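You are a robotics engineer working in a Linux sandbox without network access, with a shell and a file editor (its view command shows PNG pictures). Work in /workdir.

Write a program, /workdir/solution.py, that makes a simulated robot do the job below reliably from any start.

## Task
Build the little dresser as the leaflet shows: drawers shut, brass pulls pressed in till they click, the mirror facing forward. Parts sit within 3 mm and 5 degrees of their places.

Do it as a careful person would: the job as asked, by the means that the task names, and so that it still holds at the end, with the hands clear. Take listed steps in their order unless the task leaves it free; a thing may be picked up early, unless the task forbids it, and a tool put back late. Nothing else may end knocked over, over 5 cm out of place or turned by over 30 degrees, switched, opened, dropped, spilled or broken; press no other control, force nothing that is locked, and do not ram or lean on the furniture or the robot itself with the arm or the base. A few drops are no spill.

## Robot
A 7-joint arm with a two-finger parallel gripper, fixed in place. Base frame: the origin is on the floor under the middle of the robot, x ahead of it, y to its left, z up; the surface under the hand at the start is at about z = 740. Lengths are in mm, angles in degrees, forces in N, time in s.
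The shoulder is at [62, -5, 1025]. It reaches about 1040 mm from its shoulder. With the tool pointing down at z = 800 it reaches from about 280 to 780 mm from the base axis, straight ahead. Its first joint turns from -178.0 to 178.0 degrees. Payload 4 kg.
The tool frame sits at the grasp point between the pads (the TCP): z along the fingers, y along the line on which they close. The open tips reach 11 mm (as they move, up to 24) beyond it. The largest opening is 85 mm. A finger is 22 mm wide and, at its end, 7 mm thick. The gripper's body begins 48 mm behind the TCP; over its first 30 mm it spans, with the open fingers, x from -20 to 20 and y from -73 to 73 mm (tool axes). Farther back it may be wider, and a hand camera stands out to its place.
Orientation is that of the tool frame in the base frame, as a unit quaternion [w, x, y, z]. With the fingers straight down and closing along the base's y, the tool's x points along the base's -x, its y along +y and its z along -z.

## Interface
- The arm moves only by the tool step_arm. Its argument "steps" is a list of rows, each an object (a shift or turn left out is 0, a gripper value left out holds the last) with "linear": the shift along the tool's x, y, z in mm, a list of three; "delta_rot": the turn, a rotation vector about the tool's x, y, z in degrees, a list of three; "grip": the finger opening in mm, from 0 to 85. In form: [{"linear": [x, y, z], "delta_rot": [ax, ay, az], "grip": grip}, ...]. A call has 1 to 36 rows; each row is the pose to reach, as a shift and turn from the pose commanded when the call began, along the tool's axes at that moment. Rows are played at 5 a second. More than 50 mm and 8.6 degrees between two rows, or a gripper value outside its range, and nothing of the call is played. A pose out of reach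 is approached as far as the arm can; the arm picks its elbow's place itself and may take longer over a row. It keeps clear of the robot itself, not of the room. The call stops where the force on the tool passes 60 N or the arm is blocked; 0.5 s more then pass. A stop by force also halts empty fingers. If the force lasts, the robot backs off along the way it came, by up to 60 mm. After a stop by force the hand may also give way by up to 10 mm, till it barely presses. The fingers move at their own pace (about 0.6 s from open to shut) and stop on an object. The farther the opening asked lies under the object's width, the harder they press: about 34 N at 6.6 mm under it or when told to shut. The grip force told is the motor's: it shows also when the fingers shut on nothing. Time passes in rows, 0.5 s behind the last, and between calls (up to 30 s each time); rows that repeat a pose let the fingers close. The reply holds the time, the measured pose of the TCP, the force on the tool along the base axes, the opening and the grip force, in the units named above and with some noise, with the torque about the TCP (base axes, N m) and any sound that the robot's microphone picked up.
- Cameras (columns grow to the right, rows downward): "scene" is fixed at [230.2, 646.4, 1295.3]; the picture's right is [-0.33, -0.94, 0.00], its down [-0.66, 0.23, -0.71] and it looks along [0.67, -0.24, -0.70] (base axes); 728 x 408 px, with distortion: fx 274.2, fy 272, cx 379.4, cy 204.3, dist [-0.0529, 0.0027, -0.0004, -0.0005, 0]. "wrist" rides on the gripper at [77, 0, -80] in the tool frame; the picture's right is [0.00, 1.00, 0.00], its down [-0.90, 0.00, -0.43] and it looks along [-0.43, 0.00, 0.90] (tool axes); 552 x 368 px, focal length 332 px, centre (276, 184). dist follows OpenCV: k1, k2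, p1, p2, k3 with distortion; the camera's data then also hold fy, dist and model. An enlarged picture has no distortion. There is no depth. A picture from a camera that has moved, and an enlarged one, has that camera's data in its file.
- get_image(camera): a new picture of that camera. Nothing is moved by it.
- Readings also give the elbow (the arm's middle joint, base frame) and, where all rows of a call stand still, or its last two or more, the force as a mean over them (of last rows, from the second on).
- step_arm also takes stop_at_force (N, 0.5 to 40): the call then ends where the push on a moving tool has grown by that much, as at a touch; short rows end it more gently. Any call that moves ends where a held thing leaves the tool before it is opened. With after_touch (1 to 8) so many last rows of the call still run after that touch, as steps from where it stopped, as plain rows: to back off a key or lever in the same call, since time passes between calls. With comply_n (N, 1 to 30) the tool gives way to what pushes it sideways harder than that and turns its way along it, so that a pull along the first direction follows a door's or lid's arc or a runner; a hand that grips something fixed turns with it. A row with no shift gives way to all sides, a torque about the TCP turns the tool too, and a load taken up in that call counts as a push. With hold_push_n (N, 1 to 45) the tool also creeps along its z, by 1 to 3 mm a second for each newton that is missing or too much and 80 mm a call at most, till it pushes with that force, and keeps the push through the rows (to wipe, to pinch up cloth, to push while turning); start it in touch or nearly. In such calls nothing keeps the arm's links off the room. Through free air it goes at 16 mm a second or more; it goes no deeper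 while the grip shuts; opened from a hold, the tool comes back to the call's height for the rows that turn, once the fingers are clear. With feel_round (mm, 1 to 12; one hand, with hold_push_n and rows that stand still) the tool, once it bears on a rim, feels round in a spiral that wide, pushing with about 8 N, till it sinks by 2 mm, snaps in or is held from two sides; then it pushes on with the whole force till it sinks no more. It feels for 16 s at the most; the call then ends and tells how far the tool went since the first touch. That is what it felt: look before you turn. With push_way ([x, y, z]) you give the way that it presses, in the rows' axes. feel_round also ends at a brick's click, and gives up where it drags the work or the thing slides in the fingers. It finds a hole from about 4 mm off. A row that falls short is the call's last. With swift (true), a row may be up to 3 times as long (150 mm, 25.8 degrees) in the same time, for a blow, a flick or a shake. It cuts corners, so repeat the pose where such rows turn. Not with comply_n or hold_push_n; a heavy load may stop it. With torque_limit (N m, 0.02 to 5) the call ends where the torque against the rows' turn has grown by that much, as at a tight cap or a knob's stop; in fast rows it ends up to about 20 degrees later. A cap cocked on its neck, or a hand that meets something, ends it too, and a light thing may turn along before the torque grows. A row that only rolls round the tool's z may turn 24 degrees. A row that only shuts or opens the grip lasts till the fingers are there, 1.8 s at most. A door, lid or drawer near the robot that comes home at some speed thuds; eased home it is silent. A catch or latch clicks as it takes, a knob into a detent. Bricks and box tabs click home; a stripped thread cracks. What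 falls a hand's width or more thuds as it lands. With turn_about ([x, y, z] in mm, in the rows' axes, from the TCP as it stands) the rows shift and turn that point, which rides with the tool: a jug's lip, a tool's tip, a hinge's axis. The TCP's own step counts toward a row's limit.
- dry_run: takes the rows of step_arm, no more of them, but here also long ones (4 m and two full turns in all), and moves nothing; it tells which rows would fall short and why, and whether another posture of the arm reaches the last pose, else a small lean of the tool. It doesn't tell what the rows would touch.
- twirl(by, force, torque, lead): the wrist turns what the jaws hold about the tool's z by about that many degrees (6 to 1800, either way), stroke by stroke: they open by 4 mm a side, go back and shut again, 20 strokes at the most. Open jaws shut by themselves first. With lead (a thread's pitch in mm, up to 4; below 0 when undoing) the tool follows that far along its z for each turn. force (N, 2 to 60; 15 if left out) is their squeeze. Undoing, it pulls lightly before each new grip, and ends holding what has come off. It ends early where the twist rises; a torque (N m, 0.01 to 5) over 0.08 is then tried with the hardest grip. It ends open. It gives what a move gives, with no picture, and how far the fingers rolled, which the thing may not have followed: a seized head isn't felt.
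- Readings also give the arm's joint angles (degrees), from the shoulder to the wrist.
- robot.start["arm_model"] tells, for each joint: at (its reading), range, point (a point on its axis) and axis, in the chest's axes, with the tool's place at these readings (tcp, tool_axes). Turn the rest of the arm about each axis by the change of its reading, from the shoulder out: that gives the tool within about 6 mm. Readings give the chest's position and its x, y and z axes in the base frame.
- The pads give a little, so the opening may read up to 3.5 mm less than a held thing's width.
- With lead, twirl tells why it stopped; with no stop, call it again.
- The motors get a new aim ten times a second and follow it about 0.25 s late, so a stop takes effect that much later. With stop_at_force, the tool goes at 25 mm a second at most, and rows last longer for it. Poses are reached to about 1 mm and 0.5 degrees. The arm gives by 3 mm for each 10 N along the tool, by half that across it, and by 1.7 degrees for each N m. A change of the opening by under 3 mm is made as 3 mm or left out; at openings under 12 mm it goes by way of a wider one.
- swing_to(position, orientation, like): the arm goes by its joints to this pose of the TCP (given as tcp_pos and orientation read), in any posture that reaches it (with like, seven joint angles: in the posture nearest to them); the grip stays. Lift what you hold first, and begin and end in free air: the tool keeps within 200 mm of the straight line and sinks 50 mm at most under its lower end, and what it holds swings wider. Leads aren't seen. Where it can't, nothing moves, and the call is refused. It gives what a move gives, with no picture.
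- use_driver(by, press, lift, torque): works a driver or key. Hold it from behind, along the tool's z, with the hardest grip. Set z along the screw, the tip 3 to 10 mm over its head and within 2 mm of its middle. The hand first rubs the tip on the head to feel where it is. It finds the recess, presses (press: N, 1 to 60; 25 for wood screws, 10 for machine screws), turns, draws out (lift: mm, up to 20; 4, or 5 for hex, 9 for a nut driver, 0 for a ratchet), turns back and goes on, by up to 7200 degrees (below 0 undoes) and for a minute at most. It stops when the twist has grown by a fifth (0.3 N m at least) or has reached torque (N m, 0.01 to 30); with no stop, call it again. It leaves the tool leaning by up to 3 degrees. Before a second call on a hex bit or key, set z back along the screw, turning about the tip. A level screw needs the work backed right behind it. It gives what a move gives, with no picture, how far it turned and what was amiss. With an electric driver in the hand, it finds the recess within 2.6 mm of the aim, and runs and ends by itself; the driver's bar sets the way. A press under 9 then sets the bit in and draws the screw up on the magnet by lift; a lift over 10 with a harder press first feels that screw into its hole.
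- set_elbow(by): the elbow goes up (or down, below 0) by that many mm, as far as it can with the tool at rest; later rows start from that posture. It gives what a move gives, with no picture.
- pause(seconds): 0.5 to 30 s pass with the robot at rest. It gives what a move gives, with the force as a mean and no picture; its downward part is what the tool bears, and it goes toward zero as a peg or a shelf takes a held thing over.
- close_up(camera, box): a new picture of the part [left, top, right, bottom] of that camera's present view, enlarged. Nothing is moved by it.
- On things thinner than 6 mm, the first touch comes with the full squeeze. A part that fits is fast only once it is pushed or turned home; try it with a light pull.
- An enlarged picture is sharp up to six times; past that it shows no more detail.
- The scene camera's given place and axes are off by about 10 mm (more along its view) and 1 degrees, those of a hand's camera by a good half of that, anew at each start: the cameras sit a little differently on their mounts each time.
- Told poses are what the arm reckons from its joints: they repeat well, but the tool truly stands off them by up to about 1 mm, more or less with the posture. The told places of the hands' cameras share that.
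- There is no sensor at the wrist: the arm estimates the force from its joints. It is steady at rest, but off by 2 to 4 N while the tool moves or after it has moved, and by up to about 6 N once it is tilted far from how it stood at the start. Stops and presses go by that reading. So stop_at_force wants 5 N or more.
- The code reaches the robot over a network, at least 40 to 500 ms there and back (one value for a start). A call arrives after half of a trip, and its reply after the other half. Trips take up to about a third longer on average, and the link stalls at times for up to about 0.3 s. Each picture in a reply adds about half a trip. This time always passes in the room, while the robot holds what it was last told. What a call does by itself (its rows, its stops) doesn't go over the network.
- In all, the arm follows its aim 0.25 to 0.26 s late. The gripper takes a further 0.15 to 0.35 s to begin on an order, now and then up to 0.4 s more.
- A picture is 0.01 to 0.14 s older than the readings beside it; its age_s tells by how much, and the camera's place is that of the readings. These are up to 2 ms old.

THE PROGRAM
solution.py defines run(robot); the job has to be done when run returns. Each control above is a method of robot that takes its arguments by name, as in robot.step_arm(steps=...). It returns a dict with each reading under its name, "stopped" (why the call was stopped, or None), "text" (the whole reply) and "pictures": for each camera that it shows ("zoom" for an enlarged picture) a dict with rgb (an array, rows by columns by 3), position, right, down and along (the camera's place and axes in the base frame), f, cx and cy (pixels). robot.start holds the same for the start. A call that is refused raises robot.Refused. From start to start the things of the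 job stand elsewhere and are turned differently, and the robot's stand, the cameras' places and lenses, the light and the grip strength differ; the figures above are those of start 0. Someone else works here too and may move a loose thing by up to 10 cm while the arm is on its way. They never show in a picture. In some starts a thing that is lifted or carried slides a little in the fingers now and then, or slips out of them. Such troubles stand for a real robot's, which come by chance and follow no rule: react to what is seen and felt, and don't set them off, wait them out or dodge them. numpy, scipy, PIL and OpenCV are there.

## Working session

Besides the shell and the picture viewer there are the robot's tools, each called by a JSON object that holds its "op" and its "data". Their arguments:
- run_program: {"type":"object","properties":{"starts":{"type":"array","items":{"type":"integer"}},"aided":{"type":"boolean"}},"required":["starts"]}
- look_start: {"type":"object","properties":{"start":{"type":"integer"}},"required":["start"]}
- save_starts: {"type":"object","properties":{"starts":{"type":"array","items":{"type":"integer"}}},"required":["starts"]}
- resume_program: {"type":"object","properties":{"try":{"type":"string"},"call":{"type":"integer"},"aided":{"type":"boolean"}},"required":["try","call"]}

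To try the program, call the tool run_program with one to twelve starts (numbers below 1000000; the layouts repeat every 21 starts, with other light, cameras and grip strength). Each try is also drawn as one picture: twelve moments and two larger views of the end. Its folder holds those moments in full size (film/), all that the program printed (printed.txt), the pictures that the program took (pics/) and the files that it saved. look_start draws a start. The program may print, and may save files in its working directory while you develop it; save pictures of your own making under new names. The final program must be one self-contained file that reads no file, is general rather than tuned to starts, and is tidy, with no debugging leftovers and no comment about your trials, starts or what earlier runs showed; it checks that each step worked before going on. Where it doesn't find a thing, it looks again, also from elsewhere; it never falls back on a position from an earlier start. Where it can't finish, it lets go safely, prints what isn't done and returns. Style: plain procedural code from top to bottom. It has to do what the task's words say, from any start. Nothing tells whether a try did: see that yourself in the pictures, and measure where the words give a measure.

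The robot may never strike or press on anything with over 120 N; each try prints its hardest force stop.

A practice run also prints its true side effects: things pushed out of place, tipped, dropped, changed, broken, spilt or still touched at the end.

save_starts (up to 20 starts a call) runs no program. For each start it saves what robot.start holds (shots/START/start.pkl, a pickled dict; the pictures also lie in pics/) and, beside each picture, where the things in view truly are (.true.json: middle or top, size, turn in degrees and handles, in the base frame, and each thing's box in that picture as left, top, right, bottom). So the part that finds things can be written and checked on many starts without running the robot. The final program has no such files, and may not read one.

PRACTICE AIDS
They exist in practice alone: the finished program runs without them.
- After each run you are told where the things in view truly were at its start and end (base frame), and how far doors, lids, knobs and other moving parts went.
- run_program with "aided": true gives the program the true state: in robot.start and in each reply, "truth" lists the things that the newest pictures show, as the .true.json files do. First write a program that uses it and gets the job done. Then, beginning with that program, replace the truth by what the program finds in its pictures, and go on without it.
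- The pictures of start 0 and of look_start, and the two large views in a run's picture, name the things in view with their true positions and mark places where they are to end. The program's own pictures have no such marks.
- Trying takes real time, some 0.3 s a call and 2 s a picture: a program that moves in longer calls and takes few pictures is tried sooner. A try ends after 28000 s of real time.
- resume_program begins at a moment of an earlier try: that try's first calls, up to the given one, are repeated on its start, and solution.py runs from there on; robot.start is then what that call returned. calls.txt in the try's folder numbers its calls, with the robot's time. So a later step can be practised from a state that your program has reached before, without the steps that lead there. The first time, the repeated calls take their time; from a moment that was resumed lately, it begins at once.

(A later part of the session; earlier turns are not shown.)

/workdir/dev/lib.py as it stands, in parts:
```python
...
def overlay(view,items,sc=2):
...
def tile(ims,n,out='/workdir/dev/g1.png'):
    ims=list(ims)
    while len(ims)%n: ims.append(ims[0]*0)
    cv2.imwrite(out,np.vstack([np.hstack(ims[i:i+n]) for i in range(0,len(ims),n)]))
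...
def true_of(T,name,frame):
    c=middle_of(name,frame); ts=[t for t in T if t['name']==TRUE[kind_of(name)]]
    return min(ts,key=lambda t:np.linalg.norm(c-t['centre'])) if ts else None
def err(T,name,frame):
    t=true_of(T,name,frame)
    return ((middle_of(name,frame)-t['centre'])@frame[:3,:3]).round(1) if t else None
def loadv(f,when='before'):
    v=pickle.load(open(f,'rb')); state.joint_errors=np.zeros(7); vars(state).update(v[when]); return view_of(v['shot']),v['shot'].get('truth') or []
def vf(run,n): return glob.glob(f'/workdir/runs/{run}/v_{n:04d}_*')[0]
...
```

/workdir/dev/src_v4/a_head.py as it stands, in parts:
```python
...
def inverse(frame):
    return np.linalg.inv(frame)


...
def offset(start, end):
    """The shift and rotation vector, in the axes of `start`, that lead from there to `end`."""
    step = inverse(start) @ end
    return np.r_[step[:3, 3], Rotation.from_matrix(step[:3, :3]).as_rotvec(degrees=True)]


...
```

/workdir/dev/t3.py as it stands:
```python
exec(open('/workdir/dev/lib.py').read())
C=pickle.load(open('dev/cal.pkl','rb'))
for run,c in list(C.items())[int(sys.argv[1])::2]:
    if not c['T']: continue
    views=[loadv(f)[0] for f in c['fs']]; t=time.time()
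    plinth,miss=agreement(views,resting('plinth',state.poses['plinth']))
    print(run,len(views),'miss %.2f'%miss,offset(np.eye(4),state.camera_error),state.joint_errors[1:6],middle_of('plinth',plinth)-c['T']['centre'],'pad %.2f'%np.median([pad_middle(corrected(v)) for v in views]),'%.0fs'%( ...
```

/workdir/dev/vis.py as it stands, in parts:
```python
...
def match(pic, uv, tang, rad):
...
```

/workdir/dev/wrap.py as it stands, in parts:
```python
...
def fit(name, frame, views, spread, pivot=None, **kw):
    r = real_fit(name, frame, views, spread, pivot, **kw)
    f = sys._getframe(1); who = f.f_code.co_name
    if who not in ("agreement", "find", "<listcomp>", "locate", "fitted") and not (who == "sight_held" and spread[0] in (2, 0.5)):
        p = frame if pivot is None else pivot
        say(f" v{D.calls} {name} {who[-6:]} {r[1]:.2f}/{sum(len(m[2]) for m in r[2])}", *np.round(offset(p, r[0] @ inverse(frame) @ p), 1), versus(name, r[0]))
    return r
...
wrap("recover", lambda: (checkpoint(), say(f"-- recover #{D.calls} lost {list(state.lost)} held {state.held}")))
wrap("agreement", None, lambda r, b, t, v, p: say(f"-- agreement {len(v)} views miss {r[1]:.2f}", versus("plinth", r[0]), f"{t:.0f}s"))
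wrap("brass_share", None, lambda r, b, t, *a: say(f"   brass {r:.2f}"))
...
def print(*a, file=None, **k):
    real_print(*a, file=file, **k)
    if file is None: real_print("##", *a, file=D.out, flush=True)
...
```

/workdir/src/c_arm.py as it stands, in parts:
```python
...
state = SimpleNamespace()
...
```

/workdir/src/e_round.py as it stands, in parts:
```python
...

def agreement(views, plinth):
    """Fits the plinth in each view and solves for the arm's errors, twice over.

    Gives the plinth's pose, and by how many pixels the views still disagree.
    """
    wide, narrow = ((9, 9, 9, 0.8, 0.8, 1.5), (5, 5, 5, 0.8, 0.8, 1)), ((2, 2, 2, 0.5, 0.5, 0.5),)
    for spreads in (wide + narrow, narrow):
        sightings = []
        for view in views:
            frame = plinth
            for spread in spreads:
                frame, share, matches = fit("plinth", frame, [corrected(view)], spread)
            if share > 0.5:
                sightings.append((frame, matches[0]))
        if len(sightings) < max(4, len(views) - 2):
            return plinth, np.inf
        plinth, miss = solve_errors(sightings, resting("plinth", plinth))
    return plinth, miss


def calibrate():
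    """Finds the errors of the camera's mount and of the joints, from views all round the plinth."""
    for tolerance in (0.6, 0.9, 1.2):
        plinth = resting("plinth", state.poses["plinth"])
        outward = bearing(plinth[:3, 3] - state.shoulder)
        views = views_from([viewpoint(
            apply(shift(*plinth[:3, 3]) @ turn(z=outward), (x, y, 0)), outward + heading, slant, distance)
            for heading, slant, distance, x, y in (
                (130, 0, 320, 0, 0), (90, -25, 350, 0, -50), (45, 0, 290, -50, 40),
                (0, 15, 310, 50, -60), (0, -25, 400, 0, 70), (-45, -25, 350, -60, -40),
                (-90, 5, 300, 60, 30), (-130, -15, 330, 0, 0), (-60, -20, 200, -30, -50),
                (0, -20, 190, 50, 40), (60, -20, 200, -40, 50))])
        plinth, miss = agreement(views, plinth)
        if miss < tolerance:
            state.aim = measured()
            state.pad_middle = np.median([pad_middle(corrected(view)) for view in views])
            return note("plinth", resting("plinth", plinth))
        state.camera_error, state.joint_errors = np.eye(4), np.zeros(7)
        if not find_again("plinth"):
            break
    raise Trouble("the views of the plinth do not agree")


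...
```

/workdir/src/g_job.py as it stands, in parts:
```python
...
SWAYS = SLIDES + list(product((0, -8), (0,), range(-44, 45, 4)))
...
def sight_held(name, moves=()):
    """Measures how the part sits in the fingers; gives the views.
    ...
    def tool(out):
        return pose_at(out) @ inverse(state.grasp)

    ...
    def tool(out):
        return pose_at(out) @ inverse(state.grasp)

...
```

```bash
cd /workdir; sed -i 's/def agreement(/def reconcile(/; s/= agreement(views/= reconcile(views/' src/e_round.py; sed -i 's/"agreement"/"reconcile"/g; s/-- agreement/-- reconcile/' dev/wrap.py; sed -i 's/agreement/reconcile/' dev/t3.py; grep -n "== mirror" runs/030_start145/trace.txt; sed -n '/== mirror/,$p' runs/030_start145/trace.txt | head -90 | cut -c1-170
```

```text
409:== mirror from call 482, real 1940 s
== mirror from call 482, real 1940 s
-- plan #482 mirror -2 w8 tool [ -9.   0. 100.   0. 170.   0.]  0s
 #483 take g60 at [293.3, 429.0, 1061.0] F [0 2 0] w 60.5  
 v487 rack refine 0.89/536 -0.1 -0.6 -0.7 -0.1 -0.0 0.0 e 0.1 -1.2 -0.7 0.1
 v488 mirror _stock 0.89/416 1.9 0.1 -0.0 0.1 0.0 0.0 e 1.1 -0.2 -0.8 0.1
 #489 take g30 at [95.1, 710.4, 919.5] F [2 2 1] w 30.4  
 #490 take [-0.9  0.2 55.3] at [100.6, 719.0, 864.4] F [-1  2 -1] w 30.4  
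 #491 take [ 0.  0. 20.] at [102.4, 721.5, 844.7] F [ 0  0 -1] w 30.4  
 #492 take g0 at [102.4, 721.6, 845.0] F [-1  0 -1] w 8.0  
 #493 lift [ -5.9   0.  -33.5] at [102.6, 721.9, 879.0] F [-1  1 -2] w 8.0  
 v500 mirror t_held 0.92/255 -0.3 -0.5 0.1 0.4 -0.3 0.5 e 1.5 -1.2 -1.1 -0.5
 v500 plinth resser 0.69/350 -0.7 -0.1 -0.4 -0.1 -0.2 -0.1 e -1.5 0.3 0.2 0.5
 v500 post 1 resser 0.57/44 0.0 -0.0 -0.0 0.5 -0.2 -0.1 e -2.4 -0.3 -1.5 -0.3
 v500 post 2 resser 0.00/0 -0.0 0.0 0.0 0.0 -0.0 0.0 e -1.4 0.4 -0.7 0.2
 #501 put_in [ 6.9  0.9 28.2] at [308.5, 347.3, 1100.1] F [ 1  0 -1] w 8.0  
 v503 mirror t_held 0.94/244 -0.1 -0.2 0.2 0.3 0.3 0.2 e 0.7 -0.8 -1.8 -0.1
 v503 plinth resser 0.82/337 1.5 -0.4 -0.5 -0.1 0.1 -0.1 e 0.0 -0.1 -0.3 0.4
 v503 post 1 resser 0.87/59 -0.0 -0.0 -0.0 -0.1 0.4 -0.2 e -0.1 -0.1 -2.0 -0.6
 v503 post 2 resser 0.00/0 -0.0 -0.0 0.0 0.0 -0.0 0.0 e 0.6 0.2 -1.4 0.1
!#504 put_in [ 7.5 -0.7 56.5] at [307.5, 349.6, 1053.7] F [ 1  2 -1] w 8.0 stopped in row 18: touch 
## At the mirror: the mirror met something on its way in.
-- recover #504 lost [] held mirror
 #505 withdraw [  0.2 -50.   -0.2] at [354.9, 365.6, 1053.0] F [-2  1  1] w 8.0  
 v515 mirror t_held 0.49/280 0.0 -1.4 -0.1 1.8 0.2 1.0 e 16.0 -2.8 -5.7 -1.0 tilt 31
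-- slid mirror [-0.1  0.  -0.2 -0.   0.2  0. ]
 v515 rack refine 0.98/473 0.1 0.2 -0.7 -0.1 -0.0 -0.0 e 0.2 -0.9 -0.7 0.1
!#516 set_down [ 5.8  0.5 29.5] at [208.5, 650.3, 878.2] F [2 0 0] w 8.0 stopped in row 7: touch 
!#517 set_down [1.1 0.4 7.4] at [209.5, 650.4, 878.0] F [ 1 -3 10] w 8.0  
 v519 mirror t_held 0.43/259 0.0 -0.9 -0.1 1.3 0.2 0.5 e 15.6 -2.3 -5.4 -1.6 tilt 31
-- slid mirror [-0.   0.  -0.1  0.   0.1 -0. ]
 v519 rack refine 0.96/492 0.2 0.0 -0.5 -0.1 -0.0 -0.0 e 0.4 -0.9 -0.5 0.1
!#520 set_down [ 3.6  0.2 13.7] at [209.0, 651.8, 877.7] F [ 1  0 -2] w 8.0 stopped in row 3: touch 
!#521 set_down [ 2.4 -0.7  6.6] at [208.3, 650.9, 877.2] F [0 0 6] w 8.0  
 v523 mirror t_held 0.46/261 -0.3 -0.7 0.1 0.9 -0.2 0.6 e 8.5 -1.8 -5.5 -1.8 tilt 31
-- slid mirror [ 1.5  0.  -1.1  0.   8.2  0. ]
 v523 rack refine 0.98/496 -0.0 -0.1 -0.6 -0.1 -0.0 0.0 e 0.4 -1.0 -0.6 0.1
!#524 set_down [ 1.1 -1.4 13.5] at [207.6, 650.4, 876.1] F [0 0 1] w 8.0 stopped in row 3: touch 
!#525 set_down [-0.8 -1.3  6.2] at [208.4, 650.4, 874.0] F [-1  0  5] w 8.0  
 v527 mirror t_held 0.48/232 -0.1 -0.7 0.0 1.0 -0.0 0.1 e 9.8 -2.1 -6.9 -0.4 tilt 27
 v527 rack refine 0.99/406 0.2 -0.2 -0.6 -0.1 -0.0 -0.0 e 0.6 -1.2 -0.6 0.1
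!#528 set_down [ 2.3 -0.2 10.5] at [209.6, 650.8, 873.1] F [ 0  2 -2] w 8.0 stopped in row 3: touch 
 #529 set_down [0.1 0.1 3. ] at [210.0, 650.6, 870.6] F [ 1  2 -1] w 8.0  
## At the mirror: the mirror could not be set down.
-- recover #529 lost [] held mirror
 #530 withdraw [ -0.  -0. -50.] at [201.9, 637.3, 917.7] F [ 0 -1 -2] w 8.0  
 v535 mirror t_held 0.52/250 -0.0 -0.1 -0.0 1.3 -0.2 -0.2 e 9.3 -1.9 -8.4 -0.8 tilt 28
-- slid mirror [ 0.9  0.   0.4 -0.  -0.3  0. ]
 v535 rack refine 0.99/321 -0.3 -0.4 -0.7 -0.0 0.0 0.1 e 0.4 -1.6 -0.7 0.1
!#536 set_down [ 9.2 -1.  27.7] at [102.8, 721.7, 874.5] F [1 0 1] w 8.0 stopped in row 8: touch 
!#537 set_down [ 1.4 -0.4  3.5] at [103.1, 721.4, 874.4] F [1 0 4] w 8.0  
 v539 mirror t_held 0.51/250 0.1 -0.0 -0.0 1.3 -0.0 -0.2 e 8.7 -1.8 -8.3 -0.9 tilt 28
-- slid mirror [0.2 0.  0.1 0.  0.  0. ]
 v539 rack refine 0.99/310 0.3 0.0 -0.3 -0.0 0.0 0.0 e 0.6 -1.5 -0.3 0.1
!#540 set_down [ 3.3 -0.1  9.6] at [103.2, 720.4, 874.3] F [0 1 0] w 8.0 stopped in row 3: touch 
!#541 set_down [0.1 0.3 3.2] at [103.3, 721.9, 874.2] F [-1  0  5] w 8.0  
 v543 mirror t_held 0.51/258 0.0 0.2 0.0 1.3 0.1 -0.3 e 8.9 -1.5 -8.1 0.1 tilt 29
-- slid mirror [ 0.1  0.  -0.  -0.   0.2  0. ]
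 v543 rack refine 0.99/311 -0.1 0.1 -0.4 0.0 -0.0 -0.0 e 0.5 -1.4 -0.4 0.1
!#544 set_down [ 3.8 -0.4  9.5] at [102.7, 721.4, 874.3] F [-1  0  0] w 8.0 stopped in row 4: touch 
 #545 set_down [ 0.4 -0.7  3.1] at [103.0, 721.6, 874.2] F [-1 -1  3] w 8.0  
 v547 mirror t_held 0.66/200 -0.0 1.3 0.3 0.5 2.7 -1.1 e 0.7 0.2 -10.1 1.0 tilt 28
-- slid mirror [ 0.4  0.   1.1  0.   9.6 -0. ]
 v547 rack refine 0.98/304 0.0 0.3 -0.4 -0.0 -0.0 -0.0 e 0.5 -1.1 -0.4 0.1
 #548 set_down [ 3.3 -1.4  8.2] at [103.3, 722.1, 865.7] F [0 2 2] w 8.0  
!#549 wriggle [ 4.3 -0.1  5.6] at [103.3, 722.1, 865.4] F [0 0 1] w 8.0 stopped in row 7: touch 
!#550 set_down [15.6 -2.2 24.7] at [103.0, 722.1, 865.3] F [0 0 0] w 8.0 stopped in row 6: touch 
 #551 set_down [-3.4 -1.6 -6.3] at [105.0, 721.1, 872.1] F [-1 -1 -3] w 8.0  
## At the mirror: the mirror could not be set down.
-- recover #551 lost [] held mirror
 #552 withdraw [  0.  -0. -50.] at [90.9, 699.8, 914.8] F [ 1  1 -2] w 8.0  
 v557 mirror t_held 0.59/208 0.1 -0.3 0.7 0.6 0.8 0.3 e 0.8 -1.5 -10.4 -0.2 tilt 16
 #558 set_down [14.3  1.4 25.3] at [210.9, 652.9, 866.2] F [1 1 0] w 8.0  
!#559 set_down [14.  -0.3 25.3] at [210.6, 653.6, 853.9] F [0 1 2] w 8.0 stopped in row 15: touch 
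 #560 set_down [ -8.6  -0.6 -17. ] at [211.1, 651.8, 872.4] F [0 1 0] w 8.0  
 v562 mirror t_held 0.60/203 0.0 -0.3 0.4 0.8 0.4 0.2 e 2.2 -1.4 -10.9 -0.8 tilt 18
 #563 set_down [3.7 0.7 6.5] at [210.2, 652.6, 867.2] F [0 0 2] w 8.0  
!#564 wriggle [ 3.6 -0.1  6. ] at [210.1, 653.3, 866.5] F [ 0  0 -1] w 8.0 stopped in row 28: touch 
!#565 set_down [14.6 -1.5 25.6] at [209.9, 653.1, 866.5] F [ 1 -1  0] w 8.0 stopped in row 5: touch 
 #566 set_down [-3.  -1.  -5.5] at [210.9, 652.9, 872.0] F [ 0  2 -2] w 8.0  
 v568 mirror t_held 0.58/197 -0.0 -0.2 0.2 0.6 0.6 0.1 e 1.9 -1.4 -10.0 -0.1 tilt 17
 #569 set_down [3.6 0.1 5.2] at [209.7, 652.6, 867.0] F [2 2 0] w 8.0  
!#570 wriggle [ 3.8 -0.1  5.9] at [209.7, 653.0, 866.2] F [0 1 0] w 8.0 stopped in row 16: touch 
!#571 set_down [13.9 -1.6 25.5] at [209.5, 652.9, 866.1] F [0 1 0] w 8.0 stopped in row 6: touch 
 #572 set_down [-3.4 -1.4 -5.4] at [211.8, 653.0, 872.4] F [-1  2 -1] w 8.0  
 v574 mirror t_held 0.61/199 0.1 -0.3 0.6 0.5 0.4 0.2 e 0.9 -1.5 -9.8 -0.1 tilt 17
 #575 set_down [3.8 0.6 5. ] at [210.4, 652.5, 865.6] F [ 0  2 -1] w 8.0  
 #576 wriggle [ 4.  -0.1  5.8] at [210.7, 651.5, 859.1] F [-1  1 -1] w 8.0  
 #577 wriggle [-1.1 -1.1  2.7] at [212.4, 653.3, 856.7] F [ 0  1 -2] w 8.0  
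!#578 set_down [10.7  0.9 16.7] at [211.3, 653.2, 853.1] F [1 2 1] w 8.0 stopped in row 9: touch 
 #579 set_down [-0.3  0.  -0.6] at [211.3, 653.2, 853.6] F [ 1  3 -1] w 8.0  
```

```bash
cd /workdir; cat > dev/t_sh.py <<'EOF'
import re,glob,sys,collections,numpy as np
D=collections.defaultdict(list)
for f in sum([glob.glob(f'/workdir/runs/{p}_*/trace.txt') for p in sys.argv[1:]],[]):
    step=None
    for l in open(f):
        if l.startswith('== '): step=l[3:].split(' from')[0].rstrip(' 123')
        m=re.match(r' v(\d+) (.+?) (t_held|resser|_stock|_place|refine|_parts|nspect) ([\d.]+)/(\d+)',l)
        if m: D[(m[3],m[2].rstrip(' 123'),step if m[3]=='resser' else '')].append((float(m[4]),int(m[5]),f.split('/')[-2][-3:]+':'+m[1]))
for k,v in sorted(D.items(),key=str):
    v=sorted(x for x in v if x[1]>25)
    if v: print(k,len(v),'med %.2f'%np.median([x[0] for x in v]),' '.join(f'{a:.2f}/{b}@{c}' for a,b,c in v[:5]))
EOF
python3 dev/t_sh.py 026 027 030
```

```text
('_parts', 'back', '') 7 med 0.89 0.65/101@145:272 0.74/70@144:318 0.81/119@138:164 0.89/26@134:642 0.90/28@134:545
('_parts', 'drawer', '') 36 med 0.80 0.26/32@135:311 0.30/30@135:356 0.44/68@135:311 0.54/45@135:356 0.62/34@140:585
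('_parts', 'left side', '') 7 med 0.79 0.63/141@138:164 0.66/31@134:545 0.69/31@134:314 0.79/33@134:368 0.89/101@144:318
('_parts', 'mirror', '') 10 med 0.81 0.46/427@145:637 0.63/468@140:585 0.75/506@138:516 0.76/460@135:574 0.80/500@144:579
('_parts', 'post', '') 21 med 0.82 0.45/99@145:637 0.64/70@142:525 0.68/77@139:470 0.68/85@136:553 0.72/79@138:516
('_parts', 'right side', '') 4 med 0.85 0.84/230@138:164 0.85/193@145:272 0.86/84@136:287 0.92/184@144:318
('_parts', 'top', '') 16 med 0.88 0.82/393@135:356 0.84/340@135:311 0.85/503@134:642 0.86/516@142:525 0.86/545@145:637
('_place', 'back', '') 19 med 0.92 0.84/90@138:148 0.86/116@135:150 0.89/122@114:80 0.89/122@134:146 0.89/131@136:152
('_place', 'drawer', '') 57 med 0.93 0.72/329@117:254 0.84/291@134:177 0.85/285@118:215 0.86/246@115:106 0.86/255@122:279
('_place', 'left side', '') 20 med 0.97 0.90/204@124:126 0.94/231@136:122 0.95/215@144:125 0.96/174@140:159 0.96/197@135:119
('_place', 'mirror', '') 15 med 0.83 0.66/139@145:625 0.71/205@140:574 0.74/149@138:505 0.79/143@135:562 0.79/233@123:607
('_place', 'post', '') 34 med 0.82 0.69/37@118:607 0.72/46@116:386 0.74/58@138:471 0.77/35@139:397 0.77/36@118:633
('_place', 'right side', '') 21 med 0.97 0.91/240@119:95 0.93/203@140:136 0.94/155@117:91 0.95/220@145:99 0.95/221@144:92
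('_place', 'top', '') 19 med 0.95 0.89/229@145:316 0.92/211@116:216 0.93/208@122:381 0.93/217@120:267 0.93/231@142:270
('_stock', 'back', '') 21 med 0.96 0.53/346@138:124 0.90/396@142:123 0.90/399@135:125 0.92/396@134:122 0.93/391@139:126
('_stock', 'drawer', '') 2 med 0.92 0.90/683@118:275 0.94/619@122:338
('_stock', 'left side', '') 23 med 0.91 0.70/569@124:106 0.83/478@140:142 0.83/512@142:101 0.85/514@121:101 0.85/517@114:31
('_stock', 'mirror', '') 21 med 0.92 0.80/623@122:626 0.82/378@122:654 0.85/445@122:584 0.86/391@135:534 0.87/432@145:595
('_stock', 'post', '') 45 med 0.84 0.52/122@139:403 0.52/123@139:378 0.53/142@145:463 0.55/126@118:613 0.56/123@118:587
('_stock', 'right side', '') 22 med 0.86 0.78/625@136:79 0.79/619@138:74 0.80/477@139:75 0.82/512@119:77 0.83/498@141:83
('_stock', 'top', '') 3 med 0.86 0.79/499@123:299 0.86/510@119:937 0.90/490@144:328
('nspect', 'back', '') 1 med 0.89 0.89/26@134:642
('nspect', 'drawer', '') 39 med 0.79 0.59/28@122:720 0.62/34@140:585 0.63/42@139:470 0.68/40@134:642 0.72/26@135:574
('nspect', 'mirror', '') 15 med 0.76 0.47/421@145:637 0.55/528@119:1281 0.60/520@117:675 0.64/470@140:585 0.73/500@123:619
('nspect', 'post', '') 30 med 0.81 0.51/92@145:637 0.67/74@142:525 0.68/78@139:470 0.72/83@136:553 0.73/77@138:516
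('nspect', 'right side', '') 1 med 0.69 0.69/26@119:1281
('nspect', 'top', '') 15 med 0.88 0.83/552@123:619 0.85/499@134:642 0.86/507@122:720 0.86/516@142:525 0.87/529@144:579
('refine', 'drawer', '') 137 med 0.89 0.00/336@118:299 0.12/373@117:157 0.31/377@138:169 0.60/145@142:72 0.61/143@139:69
('refine', 'leaflet', '') 18 med 0.49 0.40/230@123:68 0.41/332@121:72 0.43/413@138:67 0.45/271@135:70 0.45/292@140:112
('refine', 'plinth', '') 72 med 0.80 0.05/598@122:163 0.40/306@118:103 0.59/1441@145:637 0.69/702@122:328 0.73/1573@119:1281
('refine', 'post holder', '') 67 med 0.88 0.00/211@119:1131 0.60/75@140:112 0.63/136@139:377 0.67/109@139:402 0.70/89@135:70
('refine', 'pull holder', '') 99 med 0.94 0.08/132@117:381 0.71/53@122:74 0.81/127@117:438 0.82/189@134:523 0.83/132@117:392
('refine', 'rack', '') 156 med 0.79 0.06/799@119:101 0.11/502@121:215 0.22/793@121:243 0.29/905@121:295 0.30/879@121:269
('refine', 'top', '') 44 med 0.88 0.01/226@136:294 0.01/232@118:337 0.01/238@145:282 0.78/223@136:273 0.79/218@140:197
('resser', 'drawer', 'pull') 157 med 0.95 0.54/44@138:341 0.61/28@122:475 0.62/27@118:402 0.63/59@139:366 0.70/31@122:519
('resser', 'left side', 'back') 61 med 0.92 0.75/82@135:150 0.75/84@114:80 0.79/213@140:191 0.79/432@136:141 0.80/244@119:159
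('resser', 'left side', 'drawer') 108 med 0.88 0.61/36@115:134 0.66/28@122:279 0.68/75@136:237 0.69/72@122:282 0.71/195@138:227
('resser', 'left side', 'top') 25 med 0.87 0.77/44@122:358 0.78/50@118:333 0.78/57@142:245 0.79/44@115:161 0.80/46@138:285
('resser', 'plinth', 'back') 62 med 0.91 0.03/685@122:145 0.80/652@136:152 0.81/626@138:148 0.84/846@140:177 0.85/624@140:191
('resser', 'plinth', 'drawer') 138 med 0.89 0.67/470@118:215 0.68/418@123:185 0.69/594@119:213 0.70/538@134:151 0.71/633@141:245
('resser', 'plinth', 'left side') 61 med 0.93 0.83/318@134:111 0.83/398@145:118 0.85/155@123:113 0.86/457@136:114 0.88/225@144:110
('resser', 'plinth', 'mirror') 64 med 0.79 0.55/375@145:625 0.68/373@145:611 0.69/350@145:500 0.69/360@145:608 0.70/408@145:614
('resser', 'plinth', 'post') 102 med 0.83 0.65/588@134:590 0.67/491@134:598 0.68/661@138:463 0.69/388@139:422 0.70/363@145:482
('resser', 'plinth', 'pull') 165 med 0.86 0.51/181@134:386 0.52/190@145:350 0.55/198@138:341 0.60/192@144:385 0.62/206@118:402
('resser', 'plinth', 'right side') 64 med 0.93 0.02/316@118:85 0.69/369@145:94 0.72/406@145:91 0.78/335@134:86 0.79/325@116:19
('resser', 'plinth', 'top') 45 med 0.91 0.80/487@142:245 0.80/495@145:290 0.81/222@117:281 0.81/438@134:232 0.82/228@145:316
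('resser', 'post', 'mirror') 70 med 0.85 0.34/55@145:608 0.40/65@145:611 0.46/29@134:631 0.48/53@145:625 0.57/44@145:500
('resser', 'right side', 'back') 61 med 0.91 0.77/104@136:152 0.79/212@138:148 0.81/282@134:146 0.81/430@138:137 0.82/95@140:191
('resser', 'right side', 'drawer') 129 med 0.93 0.60/116@142:181 0.64/65@145:248 0.64/198@116:188 0.65/193@141:245 0.68/28@116:135
('resser', 'right side', 'top') 22 med 0.82 0.65/45@134:232 0.71/30@115:161 0.71/67@116:191 0.71/76@122:358 0.78/44@145:275
('resser', 'top', 'post') 102 med 0.84 0.66/270@134:598 0.67/444@134:590 0.71/499@138:463 0.72/419@123:564 0.73/184@145:482
('t_held', 'back', '') 67 med 0.96 0.86/150@144:152 0.88/151@144:161 0.91/146@122:191 0.92/205@138:134 0.92/216@119:148
('t_held', 'drawer', '') 137 med 0.98 0.91/243@122:349 0.93/245@139:198 0.94/116@123:177 0.94/116@123:179 0.94/163@119:728
('t_held', 'left side', '') 45 med 0.96 0.86/361@124:121 0.88/302@123:113 0.91/259@144:118 0.91/262@141:120 0.92/262@141:123
('t_held', 'mirror', '') 80 med 0.91 0.43/259@145:519 0.46/261@145:523 0.48/232@145:527 0.49/280@145:515 0.51/250@145:539
('t_held', 'post', '') 73 med 0.94 0.78/124@144:524 0.83/85@118:624 0.83/123@144:527 0.85/89@118:598 0.86/90@139:392
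('t_held', 'right side', '') 44 med 0.96 0.62/262@118:91 0.88/274@144:84 0.89/294@123:88 0.90/273@144:87 0.93/255@145:94
('t_held', 'top', '') 59 med 0.87 0.76/200@136:167 0.76/206@117:274 0.76/207@117:277 0.77/200@144:339 0.78/206@117:272
```

```bash
cd /workdir; ls runs/030_start145/ | grep -E "v_05|v_06" | tr '\n' ' '; cat > dev/t4.py <<'EOF'
exec(open('/workdir/dev/lib.py').read())
ims=[]
for n in (506,514,522,546,556):
    f=vf('030_start145',n); v,T=loadv(f)
    import glob
    z=glob.glob(f'runs/030_start145/v_{n+1:04d}_*')
    def look(box=None):
        state.poses[state.held]=v.tool@state.grasp; return v
    t=time.time(); t0=state.taken.copy()
    sight_held('mirror',SWAYS)
    fr=state.poses['mirror']
    print(n,'share %.2f'%state.share,offset(np.eye(4),state.grasp@inverse(t0)),err(T,'mirror',fr),'tilt',np.degrees(np.arccos(fr[2,2])).round(1),true_of(T,'mirror',fr)['tilt'],'%.0fs'%(time.time()-t))
    ims.append(overlay(v,[('mirror',fr)],1))
tile(ims,3)
EOF
export OMP_NUM_THREADS=1; python3 dev/t4.py
```

```text
v_0500_mirror_zoom_on.pkl v_0502_mirror_sight_held.pkl v_0503_mirror_zoom_on.pkl v_0506_mirror_put_aside.pkl v_0514_mirror_sight_held.pkl v_0515_mirror_zoom_on.pkl v_0518_mirror_sight_held.pkl v_0519_mirror_zoom_on.pkl v_0522_mirror_sight_held.pkl v_0523_mirror_zoom_on.pkl v_0526_mirror_sight_held.pkl v_0527_mirror_zoom_on.pkl v_0531_mirror_put_aside.pkl v_0534_mirror_sight_held.pkl v_0535_mirror_zoom_on.pkl v_0538_mirror_sight_held.pkl v_0539_mirror_zoom_on.pkl v_0542_mirror_sight_held.pkl v_0543_mirror_zoom_on.pkl v_0546_mirror_sight_held.pkl v_0547_mirror_zoom_on.pkl v_0553_mirror_put_aside.pkl v_0556_mirror_sight_held.pkl v_0557_mirror_zoom_on.pkl v_0561_mirror_sight_held.pkl v_0562_mirror_zoom_on.pkl v_0567_mirror_sight_held.pkl v_0568_mirror_zoom_on.pkl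 v_0573_mirror_sight_held.pkl v_0574_mirror_zoom_on.pkl v_0586_mirror_views_from.pkl v_0589_mirror_views_from.pkl v_0594_mirror_sight_stock.pkl v_0595_mirror_zoom_on.pkl v_0607_mirror_sight_held.pkl v_0608_mirror_zoom_on.pkl v_0610_mirror_sight_held.pkl v_0611_mirror_zoom_on.pkl v_0613_mirror_sight_held.pkl v_0614_mirror_zoom_on.pkl v_0619_mirror_sight_held.pkl v_0620_mirror_zoom_on.pkl v_0625_mirror_check.pkl v_0630_mirror_views_from.pkl v_0633_mirror_views_from.pkl v_0637_mirror_views_from.pkl 506 share 0.76 [-10.26   0.1    0.67   0.04  34.1   -0.04] [-2.   0.1 -3.3] tilt 33.9 31 8s
514 share 0.78 [-12.07  -0.1   -2.54   0.01  28.83  -0.08] [ 2.1 -0.5  1.3] tilt 28.5 31 4s
522 share 0.79 [-10.83  -0.1   -1.92   0.27  31.85  -0.05] [-0.8 -1.  -0.9] tilt 31.6 31 3s
546 share 0.85 [-12.36  -0.29  -4.65   0.36  23.46   0.11] [-1.5 -1.2  0.7] tilt 23.3 28 3s
556 share 0.66 [ 0.25 -0.13  0.53  0.49  0.67 -0.19] [  1.8  -0.8 -10.3] tilt 1.9 16 4s
```

View /workdir/dev/g1.png

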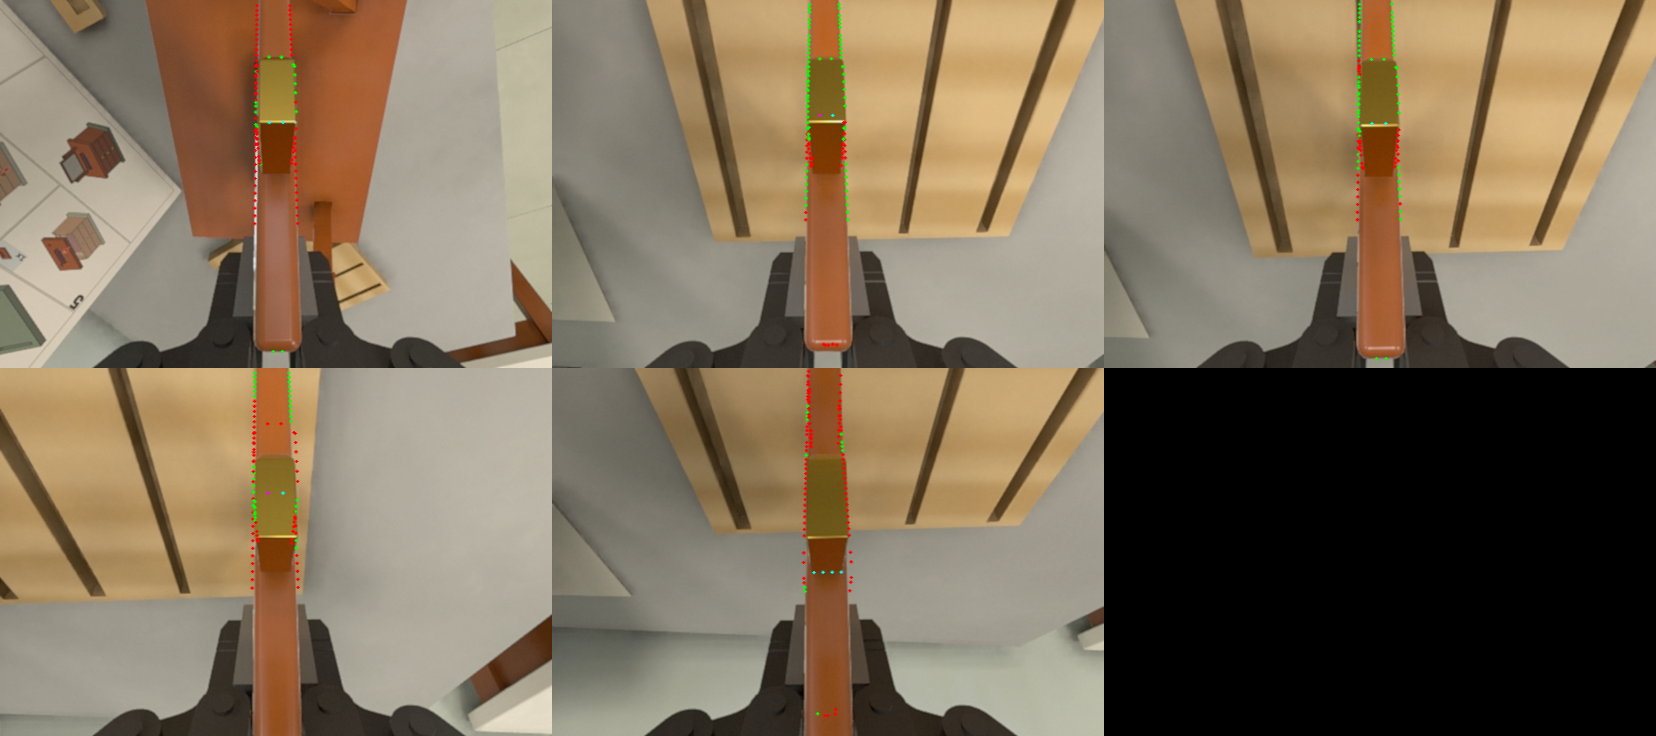

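```bash
cd /workdir; grep -h -e "-- slid" runs/026_*/trace.txt runs/027_*/trace.txt runs/030_start13*/trace.txt runs/030_start14[0-4]/trace.txt | cut -c1-100 | head -40; grep -h "^##" runs/030_*/trace.txt | sort | uniq -c | sort -rn | head -30 | cut -c1-150; grep -h -c "wriggle" runs/030_*/trace.txt | tr '\n' ' '
```

```text
-- slid mirror [ 1.3  0.   4.   0.   0.1 -0. ]
-- slid mirror [-2.   0.  -0.7 -0.   2.6  0. ]
-- slid left side [-0.3  0.   2.7 -0.   0.4 -0. ]
-- slid right side [ 2.   0.  16.8  0.  -0.3  0. ]
-- slid top [ 0.4  0.   5.2 -0.   0.  -0. ]
-- slid drawer 1 [-3.3  0.   1.3 -0.   7.7 -0. ]
-- slid top [-0.7  0.   0.2  0.   0.7 -0. ]
-- slid right side [ 0.1  0.   8.4 -0.  -0.9 -0. ]
-- slid left side [-3.1 -0.  -2.7  0.   5.  -0. ]
-- slid right side [-1.4  0.   9.5  0.  -1.3  0. ]
-- slid mirror [-5.4  0.   3.7  0.  -0.1  0. ]
-- slid mirror [ 5.1  0.  -1.2 -0.   0.1  0. ]
-- slid right side [ 0.6  0.  11.2  0.  -0.1  0. ]
-- slid right side [ 0.5  0.   5.  -0.  -0.  -0. ]
-- slid mirror [ 1.   0.   3.3  0.   0.3 -0. ]
-- slid right side [-1.3  0.   3.9 -0.   0.6  0. ]
-- slid right side [-1.4  0.   4.7  0.   0.4 -0. ]
-- slid drawer 2 [-1.4  0.   5.2  0.   1.4 -0. ]
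-- slid drawer 3 [-0.1  0.   3.5  0.   0.8 -0. ]
-- slid mirror [ 1.  -0.  18.7 -0.  -0.5 -0. ]
-- slid mirror [-3.3  0.  -3.1 -0.   8.5 -0. ]
-- slid mirror [-4.5  0.   0.2 -0.   0.2 -0. ]
-- slid mirror [-0.4  0.   0.4 -0.   2.5  0. ]
-- slid mirror [-2.2  0.   0.9 -0.   2.1 -0. ]
-- slid left side [ 1.4  0.   2.8 -0.  -1.   0. ]
-- slid back [-3.1 -0.   1.1  0.   3.8 -0. ]
-- slid drawer 2 [ 0.3  0.  14.1 -0.  -0.3 -0. ]
-- slid top [1.2 0.  0.  0.  0.2 0. ]
      9 ## The dresser is built.
      2 ## Stopped, since the views of the plinth do not agree. Not put in: right side, left side, back, drawer 1, drawer 2, drawer 3, top, pull 1, pu
      2 ## At the top: the fingers missed the top.
      2 ## At the pull 1: the pull 1 slipped out of the fingers.
      2 ## At the mirror: the mirror could not be set down.
      1 ## calls 642 real 2373 s
      1 ## calls 637 real 2435 s
      1 ## calls 585 real 2388 s
      1 ## calls 579 real 2534 s
      1 ## calls 574 real 2263 s
      1 ## calls 553 real 2168 s
      1 ## calls 525 real 2067 s
      1 ## calls 516 real 2118 s
      1 ## calls 506 real 2172 s
      1 ## calls 470 real 1909 s
      1 ## calls 155 real 852 s
      1 ## calls 149 real 852 s
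      1 ## Not quite in place: drawer 1, post 1, mirror.
      1 ## FAILED at prep Refused('85.2 is not a number from 0 to 85')
      1 ## FAILED at prep Refused('85.1 is not a number from 0 to 85')
      1 ## At the top: the top slipped out of the fingers.
      1 ## At the pull 1: the pull 1 is not where it was.
      1 ## At the pull 1: the fingers missed the pull 1.
      1 ## At the post 2: the post 2 slipped out of the fingers.
      1 ## At the mirror: the mirror met something on its way in.
      1 ## At the drawer 1: the fingers were stopped on their way to the drawer 3.
4 6 4 0 4 4 6 6 4 0 10 9 
```

```bash
cd /workdir; for s in 134 136 139 141 144; do echo == $s; sed -n '/== mirror/,/placed/p' runs/030_start$s/trace.txt | grep -E "t_held|post|put_in|push_home|wriggle|take_up" | cut -c1-130; done
```

```text
== 134
 v614 mirror t_held 0.94/186 -0.4 -0.0 0.2 -0.3 -0.2 -0.1 e 0.6 -0.9 -0.0 0.4
 v614 post 1 resser 0.00/0 -0.0 -0.0 0.0 0.0 0.0 -0.0 e -0.3 -0.1 -0.7 0.6
 v614 post 2 resser 0.84/27 0.1 0.1 0.0 0.2 -0.4 -0.2 e 0.3 -1.0 -0.7 0.1
 #615 put_in [-0.4 -0.5 29.6] at [576.7, 97.2, 1101.4] F [ 0 -1 -2] w 8.1  
 v617 mirror t_held 0.96/189 -0.5 0.1 0.3 0.4 0.7 0.0 e 1.1 -1.4 -1.0 -0.3 tilt 1
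 v617 post 1 resser 0.00/0 -0.0 -0.0 -0.0 0.0 -0.0 0.0 e -0.0 -0.0 -0.9 0.6
 v617 post 2 resser 0.83/32 -0.0 0.1 -0.0 0.1 0.3 0.1 e 0.7 -0.9 -1.0 0.1
 #618 put_in [ 0.2  0.2 56.1] at [577.3, 97.4, 1045.4] F [0 0 0] w 8.1  
 v620 mirror t_held 0.94/182 -0.2 -0.4 0.0 -0.5 -0.8 0.2 e -0.1 -1.5 -0.3 -0.5 tilt 1
 v620 post 1 resser 0.00/0 0.0 0.0 0.0 0.0 -0.0 -0.0 e -0.1 0.1 -1.1 0.6
 v620 post 2 resser 0.88/49 -0.1 0.0 -0.0 -0.0 0.1 -0.1 e 0.6 -0.8 -1.5 0.0
 #621 put_in [-0.1  0.6  2.8] at [577.2, 97.3, 1043.0] F [ 1  0 -1] w 8.1  
 #622 wriggle [-0.3  0.   5. ] at [577.2, 96.8, 1037.5] F [ 1 -1 -2] w 8.1  
 #623 wriggle [-0.  -0.1  1.4] at [576.2, 97.6, 1036.4] F [ 1 -1 -1] w 8.1  
 #624 push_home [-0.1  0.2 12.1] at [577.1, 96.9, 1026.4] F [1 0 3] w 8.1  
 v626 mirror t_held 0.96/151 -0.3 0.2 0.1 0.2 -0.5 -0.1 e 0.6 -1.0 -0.5 -0.3
!#627 push_home [ 0.2 -0.7  3.4] at [577.5, 97.2, 1026.3] F [ 0 -1  7] w 8.1  
!#628 take_up_play [ 0.   1.8 -0.7] at [577.4, 96.5, 1026.2] F [ 0 -1  7] w 8.1  
 v631 post 1 resser 0.46/29 0.0 0.0 0.0 -1.7 0.3 0.1 e 0.4 0.9 -1.0 0.8
 v631 post 2 resser 0.78/20 0.0 -0.0 0.0 0.0 0.4 -0.1 e 0.2 -1.4 -1.3 0.1
== 136
 v525 mirror t_held 0.95/376 -0.1 0.1 0.1 -0.0 0.5 -0.1 e 0.5 0.5 -4.3 -0.3
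 v525 post 1 resser 0.76/72 -0.0 0.0 -0.0 -0.3 -0.1 0.3 e -0.3 0.5 -0.8 -0.0
 v525 post 2 resser 0.61/24 -0.0 0.2 0.0 -1.9 0.0 -0.1 e -0.6 2.3 -0.3 -0.4
 #526 put_in [ 2.3  2.1 25.5] at [321.4, 388.7, 1105.0] F [ 2 -1  0] w 8.2  
 v528 mirror t_held 0.98/382 -0.1 -0.1 -0.1 -0.0 0.6 -0.0 e 0.3 -0.0 -4.9 -0.4 tilt 1
 v528 post 1 resser 0.86/82 -0.0 -0.0 -0.0 0.0 -0.0 -0.4 e -0.5 0.2 -1.0 -0.4
 v528 post 2 resser 0.69/39 -0.0 -0.2 0.0 2.0 -0.0 -0.2 e -0.8 0.2 -0.4 -0.5
 #529 put_in [ 6.5 -1.7 56.5] at [320.7, 390.0, 1047.4] F [ 2 -3  1] w 8.2  
 v531 mirror t_held 0.96/360 -0.0 -0.1 -0.1 0.4 0.5 0.3 e -0.1 -0.9 -4.2 -0.7 tilt 1
 v531 post 1 resser 0.91/88 -0.0 -0.1 -0.0 -0.1 0.1 0.2 e -0.4 0.3 -1.4 -0.2
 v531 post 2 resser 0.00/0 0.0 -0.0 0.0 0.0 0.0 0.0 e -0.7 0.3 -0.8 -0.6
 #532 put_in [ 0.2 -0.2  1.9] at [320.7, 390.2, 1045.6] F [ 1 -2  0] w 8.2  
 #533 wriggle [ 0.7 -0.1  5. ] at [321.0, 390.5, 1040.3] F [ 1 -3 -1] w 8.2  
 #534 wriggle [0.1 0.4 1.4] at [321.4, 390.6, 1039.1] F [ 1 -2  1] w 8.2  
 #535 push_home [ 1.1 -0.4 12.1] at [320.8, 390.3, 1026.7] F [ 3 -3  0] w 8.2  
 v537 mirror t_held 0.96/297 -0.1 -0.1 -0.1 0.4 -0.1 0.4 e 0.8 -0.5 -4.9 -0.7 tilt 1
!#538 push_home [ 0.7 -0.2  3.8] at [320.7, 390.5, 1025.4] F [ 3 -2  4] w 8.2  
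 #539 take_up_play [-0.1 -0.5 -0.7] at [320.6, 390.6, 1025.4] F [ 3 -2  3] w 8.2  
 v542 post 1 resser 0.85/35 -0.0 0.1 -0.0 0.2 -0.1 0.2 e 0.7 -0.3 -1.6 0.1
 v542 post 2 resser 0.60/21 0.0 -0.0 0.0 -0.1 0.9 0.1 e 0.6 0.5 -1.0 -0.5
== 139
 v439 mirror t_held 0.87/216 0.5 -0.0 0.8 0.1 0.0 0.0 e 0.5 -0.5 -1.6 0.2
 v439 post 1 resser 0.94/97 -0.0 0.2 -0.0 0.1 -0.0 -0.5 e -0.4 0.0 -1.1 -0.7
 v439 post 2 resser 0.00/0 0.0 -0.0 0.0 -0.0 -0.0 0.0 e -0.1 -0.5 -0.6 -0.7
 #440 put_in [ 5.6 -0.4 27.7] at [367.5, 453.8, 1101.0] F [-1  0 -2] w 8.0  
 v442 mirror t_held 0.83/214 0.2 0.2 0.3 0.4 0.2 -0.0 e 1.1 0.6 -1.0 0.3
 v442 post 1 resser 0.95/121 -0.0 -0.2 -0.0 -0.1 0.1 -0.6 e -0.2 0.2 -1.5 -1.3
 v442 post 2 resser 0.00/0 -0.0 -0.0 -0.0 0.0 0.0 0.0 e 0.0 -0.3 -0.8 -0.7
 #443 put_in [10.4 -0.8 56.2] at [367.7, 452.3, 1043.8] F [-1  0  0] w 8.0  
 v445 mirror t_held 0.85/177 0.5 -0.2 1.0 -0.2 0.4 0.1 e 0.6 0.1 -1.8 0.2
 v445 post 1 resser 0.95/136 0.1 -0.0 0.0 -0.0 -0.1 0.3 e -0.0 0.0 -1.7 -1.0
 v445 post 2 resser 0.00/0 0.0 0.0 -0.0 0.0 -0.0 0.0 e 0.2 -0.5 -1.0 -0.7
 #446 put_in [-0.5  0.7  1.8] at [367.5, 453.4, 1042.2] F [-1  1 -1] w 8.0  
 #447 wriggle [ 1.  -0.1  4.9] at [367.2, 453.1, 1037.3] F [-1  0 -2] w 8.0  
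 #448 wriggle [0.2 0.5 1.4] at [367.8, 453.4, 1036.4] F [-2  0 -1] w 8.0  
 #449 push_home [ 2.  -0.3 12. ] at [367.4, 453.4, 1025.0] F [-1  1  2] w 8.0  
 v451 mirror t_held 0.64/118 0.1 -0.2 0.2 0.3 0.1 -0.2 e 1.3 -0.2 -0.9 -0.5
!#452 push_home [0.8 0.2 2.9] at [367.2, 453.9, 1024.7] F [-2  1  7] w 8.0  
!#453 take_up_play [-0.1 -1.8 -0.7] at [368.9, 452.8, 1024.8] F [-2  0  6] w 8.0  
 v456 post 1 resser 0.86/36 -0.0 0.0 0.0 0.0 -0.2 -0.1 e 1.1 0.5 -1.8 -0.1
 v456 post 2 resser 0.84/24 0.0 -0.0 -0.0 0.1 0.3 0.1 e 0.4 0.0 -1.2 -0.6
== 141
 v469 mirror t_held 0.98/198 0.1 0.0 0.2 0.1 -0.3 0.2 e 0.8 -0.1 -1.8 0.1
 v469 post 1 resser 0.87/65 -0.0 0.0 -0.0 0.5 -0.0 0.9 e -0.2 0.6 -1.2 0.2
 v469 post 2 resser 0.00/0 0.0 0.0 0.0 0.0 0.0 -0.0 e -0.4 0.3 -0.5 0.1
 #470 put_in [ 7.7 -0.4 28. ] at [268.2, 341.5, 1100.8] F [0 0 0] w 8.1  
 v472 mirror t_held 0.96/202 0.0 0.0 0.2 0.1 -0.3 0.1 e 0.9 -0.5 -2.0 -0.3
 v472 post 1 resser 0.90/106 -0.0 0.0 -0.0 -0.0 0.0 -1.0 e -0.3 0.6 -1.6 -0.8
 v472 post 2 resser 0.00/0 0.0 0.0 -0.0 0.0 0.0 0.0 e -0.5 0.2 -1.0 0.0
 #473 put_in [14.9  0.3 54.2] at [268.4, 340.8, 1045.0] F [ 0  1 -2] w 8.1  
 v475 mirror t_held 0.98/172 0.3 0.2 0.5 -0.2 0.0 -0.2 e 0.6 0.7 -1.7 0.5
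 v475 post 1 resser 0.96/149 -0.2 -0.0 -0.1 -0.0 0.1 0.5 e 0.3 0.6 -2.0 -0.2
 v475 post 2 resser 0.00/0 -0.0 0.0 -0.0 0.0 0.0 -0.0 e 0.3 0.3 -1.6 0.1
 #476 put_in [-0.4 -0.4  2.4] at [268.2, 341.3, 1042.7] F [1 2 0] w 8.1  
 #477 wriggle [ 1.5 -0.1  4.8] at [267.7, 341.6, 1037.5] F [0 0 0] w 8.1  
 #478 wriggle [0.4 0.5 1.3] at [268.4, 341.3, 1036.0] F [-1  3  0] w 8.1  
!#479 push_home [ 3.  -0.3 11.7] at [267.9, 341.5, 1025.6] F [-1  0  4] w 8.1  
 v481 mirror t_held 0.85/138 -0.1 -0.0 0.0 -0.1 -0.0 -0.0 e -0.9 0.1 -2.5 0.5
 #482 put_in [ -5.2  -0.1 -18.9] at [267.8, 341.1, 1043.7] F [ 0  1 -1] w 8.1  
 v484 mirror t_held 0.95/168 -0.0 0.1 0.0 -0.3 0.0 -0.1 e -1.3 0.4 -2.2 0.5
 v484 post 1 resser 0.91/158 -0.0 -0.0 -0.0 0.0 0.5 1.0 e 0.8 0.6 -1.8 0.7
 v484 post 2 resser 0.00/0 0.0 -0.0 -0.0 -0.0 0.0 0.0 e 0.3 0.3 -1.5 0.1
 #485 put_in [ 0.6 -0.2  1.2] at [268.4, 341.4, 1042.7] F [ 2  0 -2] w 8.1  
 #486 wriggle [ 2.  -0.1  4.6] at [268.4, 341.8, 1037.4] F [ 1  1 -1] w 8.1  
 #487 wriggle [0.4 1.  1.3] at [267.8, 340.3, 1035.9] F [ 1  1 -1] w 8.1  
!#488 push_home [ 3.2 -0.8 11.7] at [268.3, 341.2, 1026.2] F [1 0 4] w 8.1  
 v490 mirror t_held 0.85/133 0.0 0.1 -0.3 -0.2 0.4 -0.0 e -0.7 0.2 -2.2 0.2 tilt 1
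!#491 push_home [ 1.  -0.   4.1] at [267.9, 342.0, 1024.5] F [ 1 -1  9] w 8.1  
!#492 take_up_play [-0.2 -0.3 -0.7] at [268.1, 342.3, 1024.6] F [ 1 -1  7] w 8.1  
 v495 post 1 resser 0.80/48 -0.0 0.0 -0.0 0.1 -0.8 -0.4 e 0.5 -0.0 -1.9 1.4
 v495 post 2 resser 0.90/21 0.0 0.0 0.0 0.0 0.6 0.0 e 2.4 0.3 -1.7 0.1
== 144
 v550 mirror t_held 0.95/192 -0.2 -0.0 0.1 0.2 1.2 0.0 e 0.8 -0.8 -1.1 0.3
 v550 post 1 resser 0.64/19 -0.0 0.0 -0.0 0.4 -0.2 -0.2 e -0.2 -0.4 -0.3 0.2
 v550 post 2 resser 0.00/0 -0.0 0.0 0.0 0.0 0.0 -0.0 e 0.1 -0.4 -0.1 -0.0
 #551 put_in [ 6.5 -0.3 28.6] at [405.9, 123.8, 1100.8] F [-3  2  0] w 8.0  
 v553 mirror t_held 0.94/192 -0.0 -0.0 -0.3 0.1 0.5 0.0 e 1.5 -0.8 -0.0 0.2 tilt 1
 v553 post 1 resser 0.64/26 -0.0 0.0 0.0 -0.1 -0.0 0.1 e -0.1 0.1 -0.6 0.3
 v553 post 2 resser 0.00/0 0.0 -0.0 -0.0 -0.0 0.0 0.0 e 0.2 -0.2 -0.4 -0.1
 #554 put_in [10.4  0.4 55.4] at [405.7, 124.4, 1044.6] F [-1  2  0] w 8.0  
 v556 mirror t_held 0.91/191 -0.1 0.1 -0.3 0.2 0.6 -0.1 e 0.8 -0.3 -0.3 0.4 tilt 1
 v556 post 1 resser 0.92/64 -0.1 0.1 -0.1 0.1 0.2 -0.6 e -0.0 -0.0 -0.5 -0.2
 v556 post 2 resser 0.00/0 0.0 0.0 0.0 -0.0 -0.0 0.0 e 0.2 -0.2 -0.5 -0.0
 #557 put_in [0.3 0.  2.3] at [405.7, 123.9, 1042.1] F [0 2 0] w 8.0  
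 #558 wriggle [ 1.1 -0.1  4.9] at [405.6, 124.4, 1037.2] F [-1  2  1] w 8.0  
 #559 wriggle [0.3 0.3 1.4] at [405.1, 124.2, 1035.8] F [-1  2  0] w 8.0  
!#560 push_home [ 2.1 -0.3 11.9] at [405.6, 124.0, 1025.8] F [-3  3  4] w 8.0  
 v562 mirror t_held 0.89/166 -0.0 0.2 -0.5 0.0 0.3 -0.2 e 1.1 -0.1 -0.4 0.6
!#563 push_home [ 0.  -0.1  2.6] at [406.5, 124.2, 1025.5] F [-2  3  8] w 8.0  
!#564 take_up_play [-0.1 -1.8 -0.7] at [407.8, 124.3, 1025.5] F [-2  3  6] w 8.0  
 v567 post 1 resser 0.88/31 0.0 0.0 -0.0 -0.1 0.2 -0.1 e 0.2 -0.5 -0.6 -0.3
 v567 post 2 resser 0.85/27 0.0 0.0 0.0 0.0 0.6 -0.3 e 0.8 -0.6 -0.4 -0.3
```

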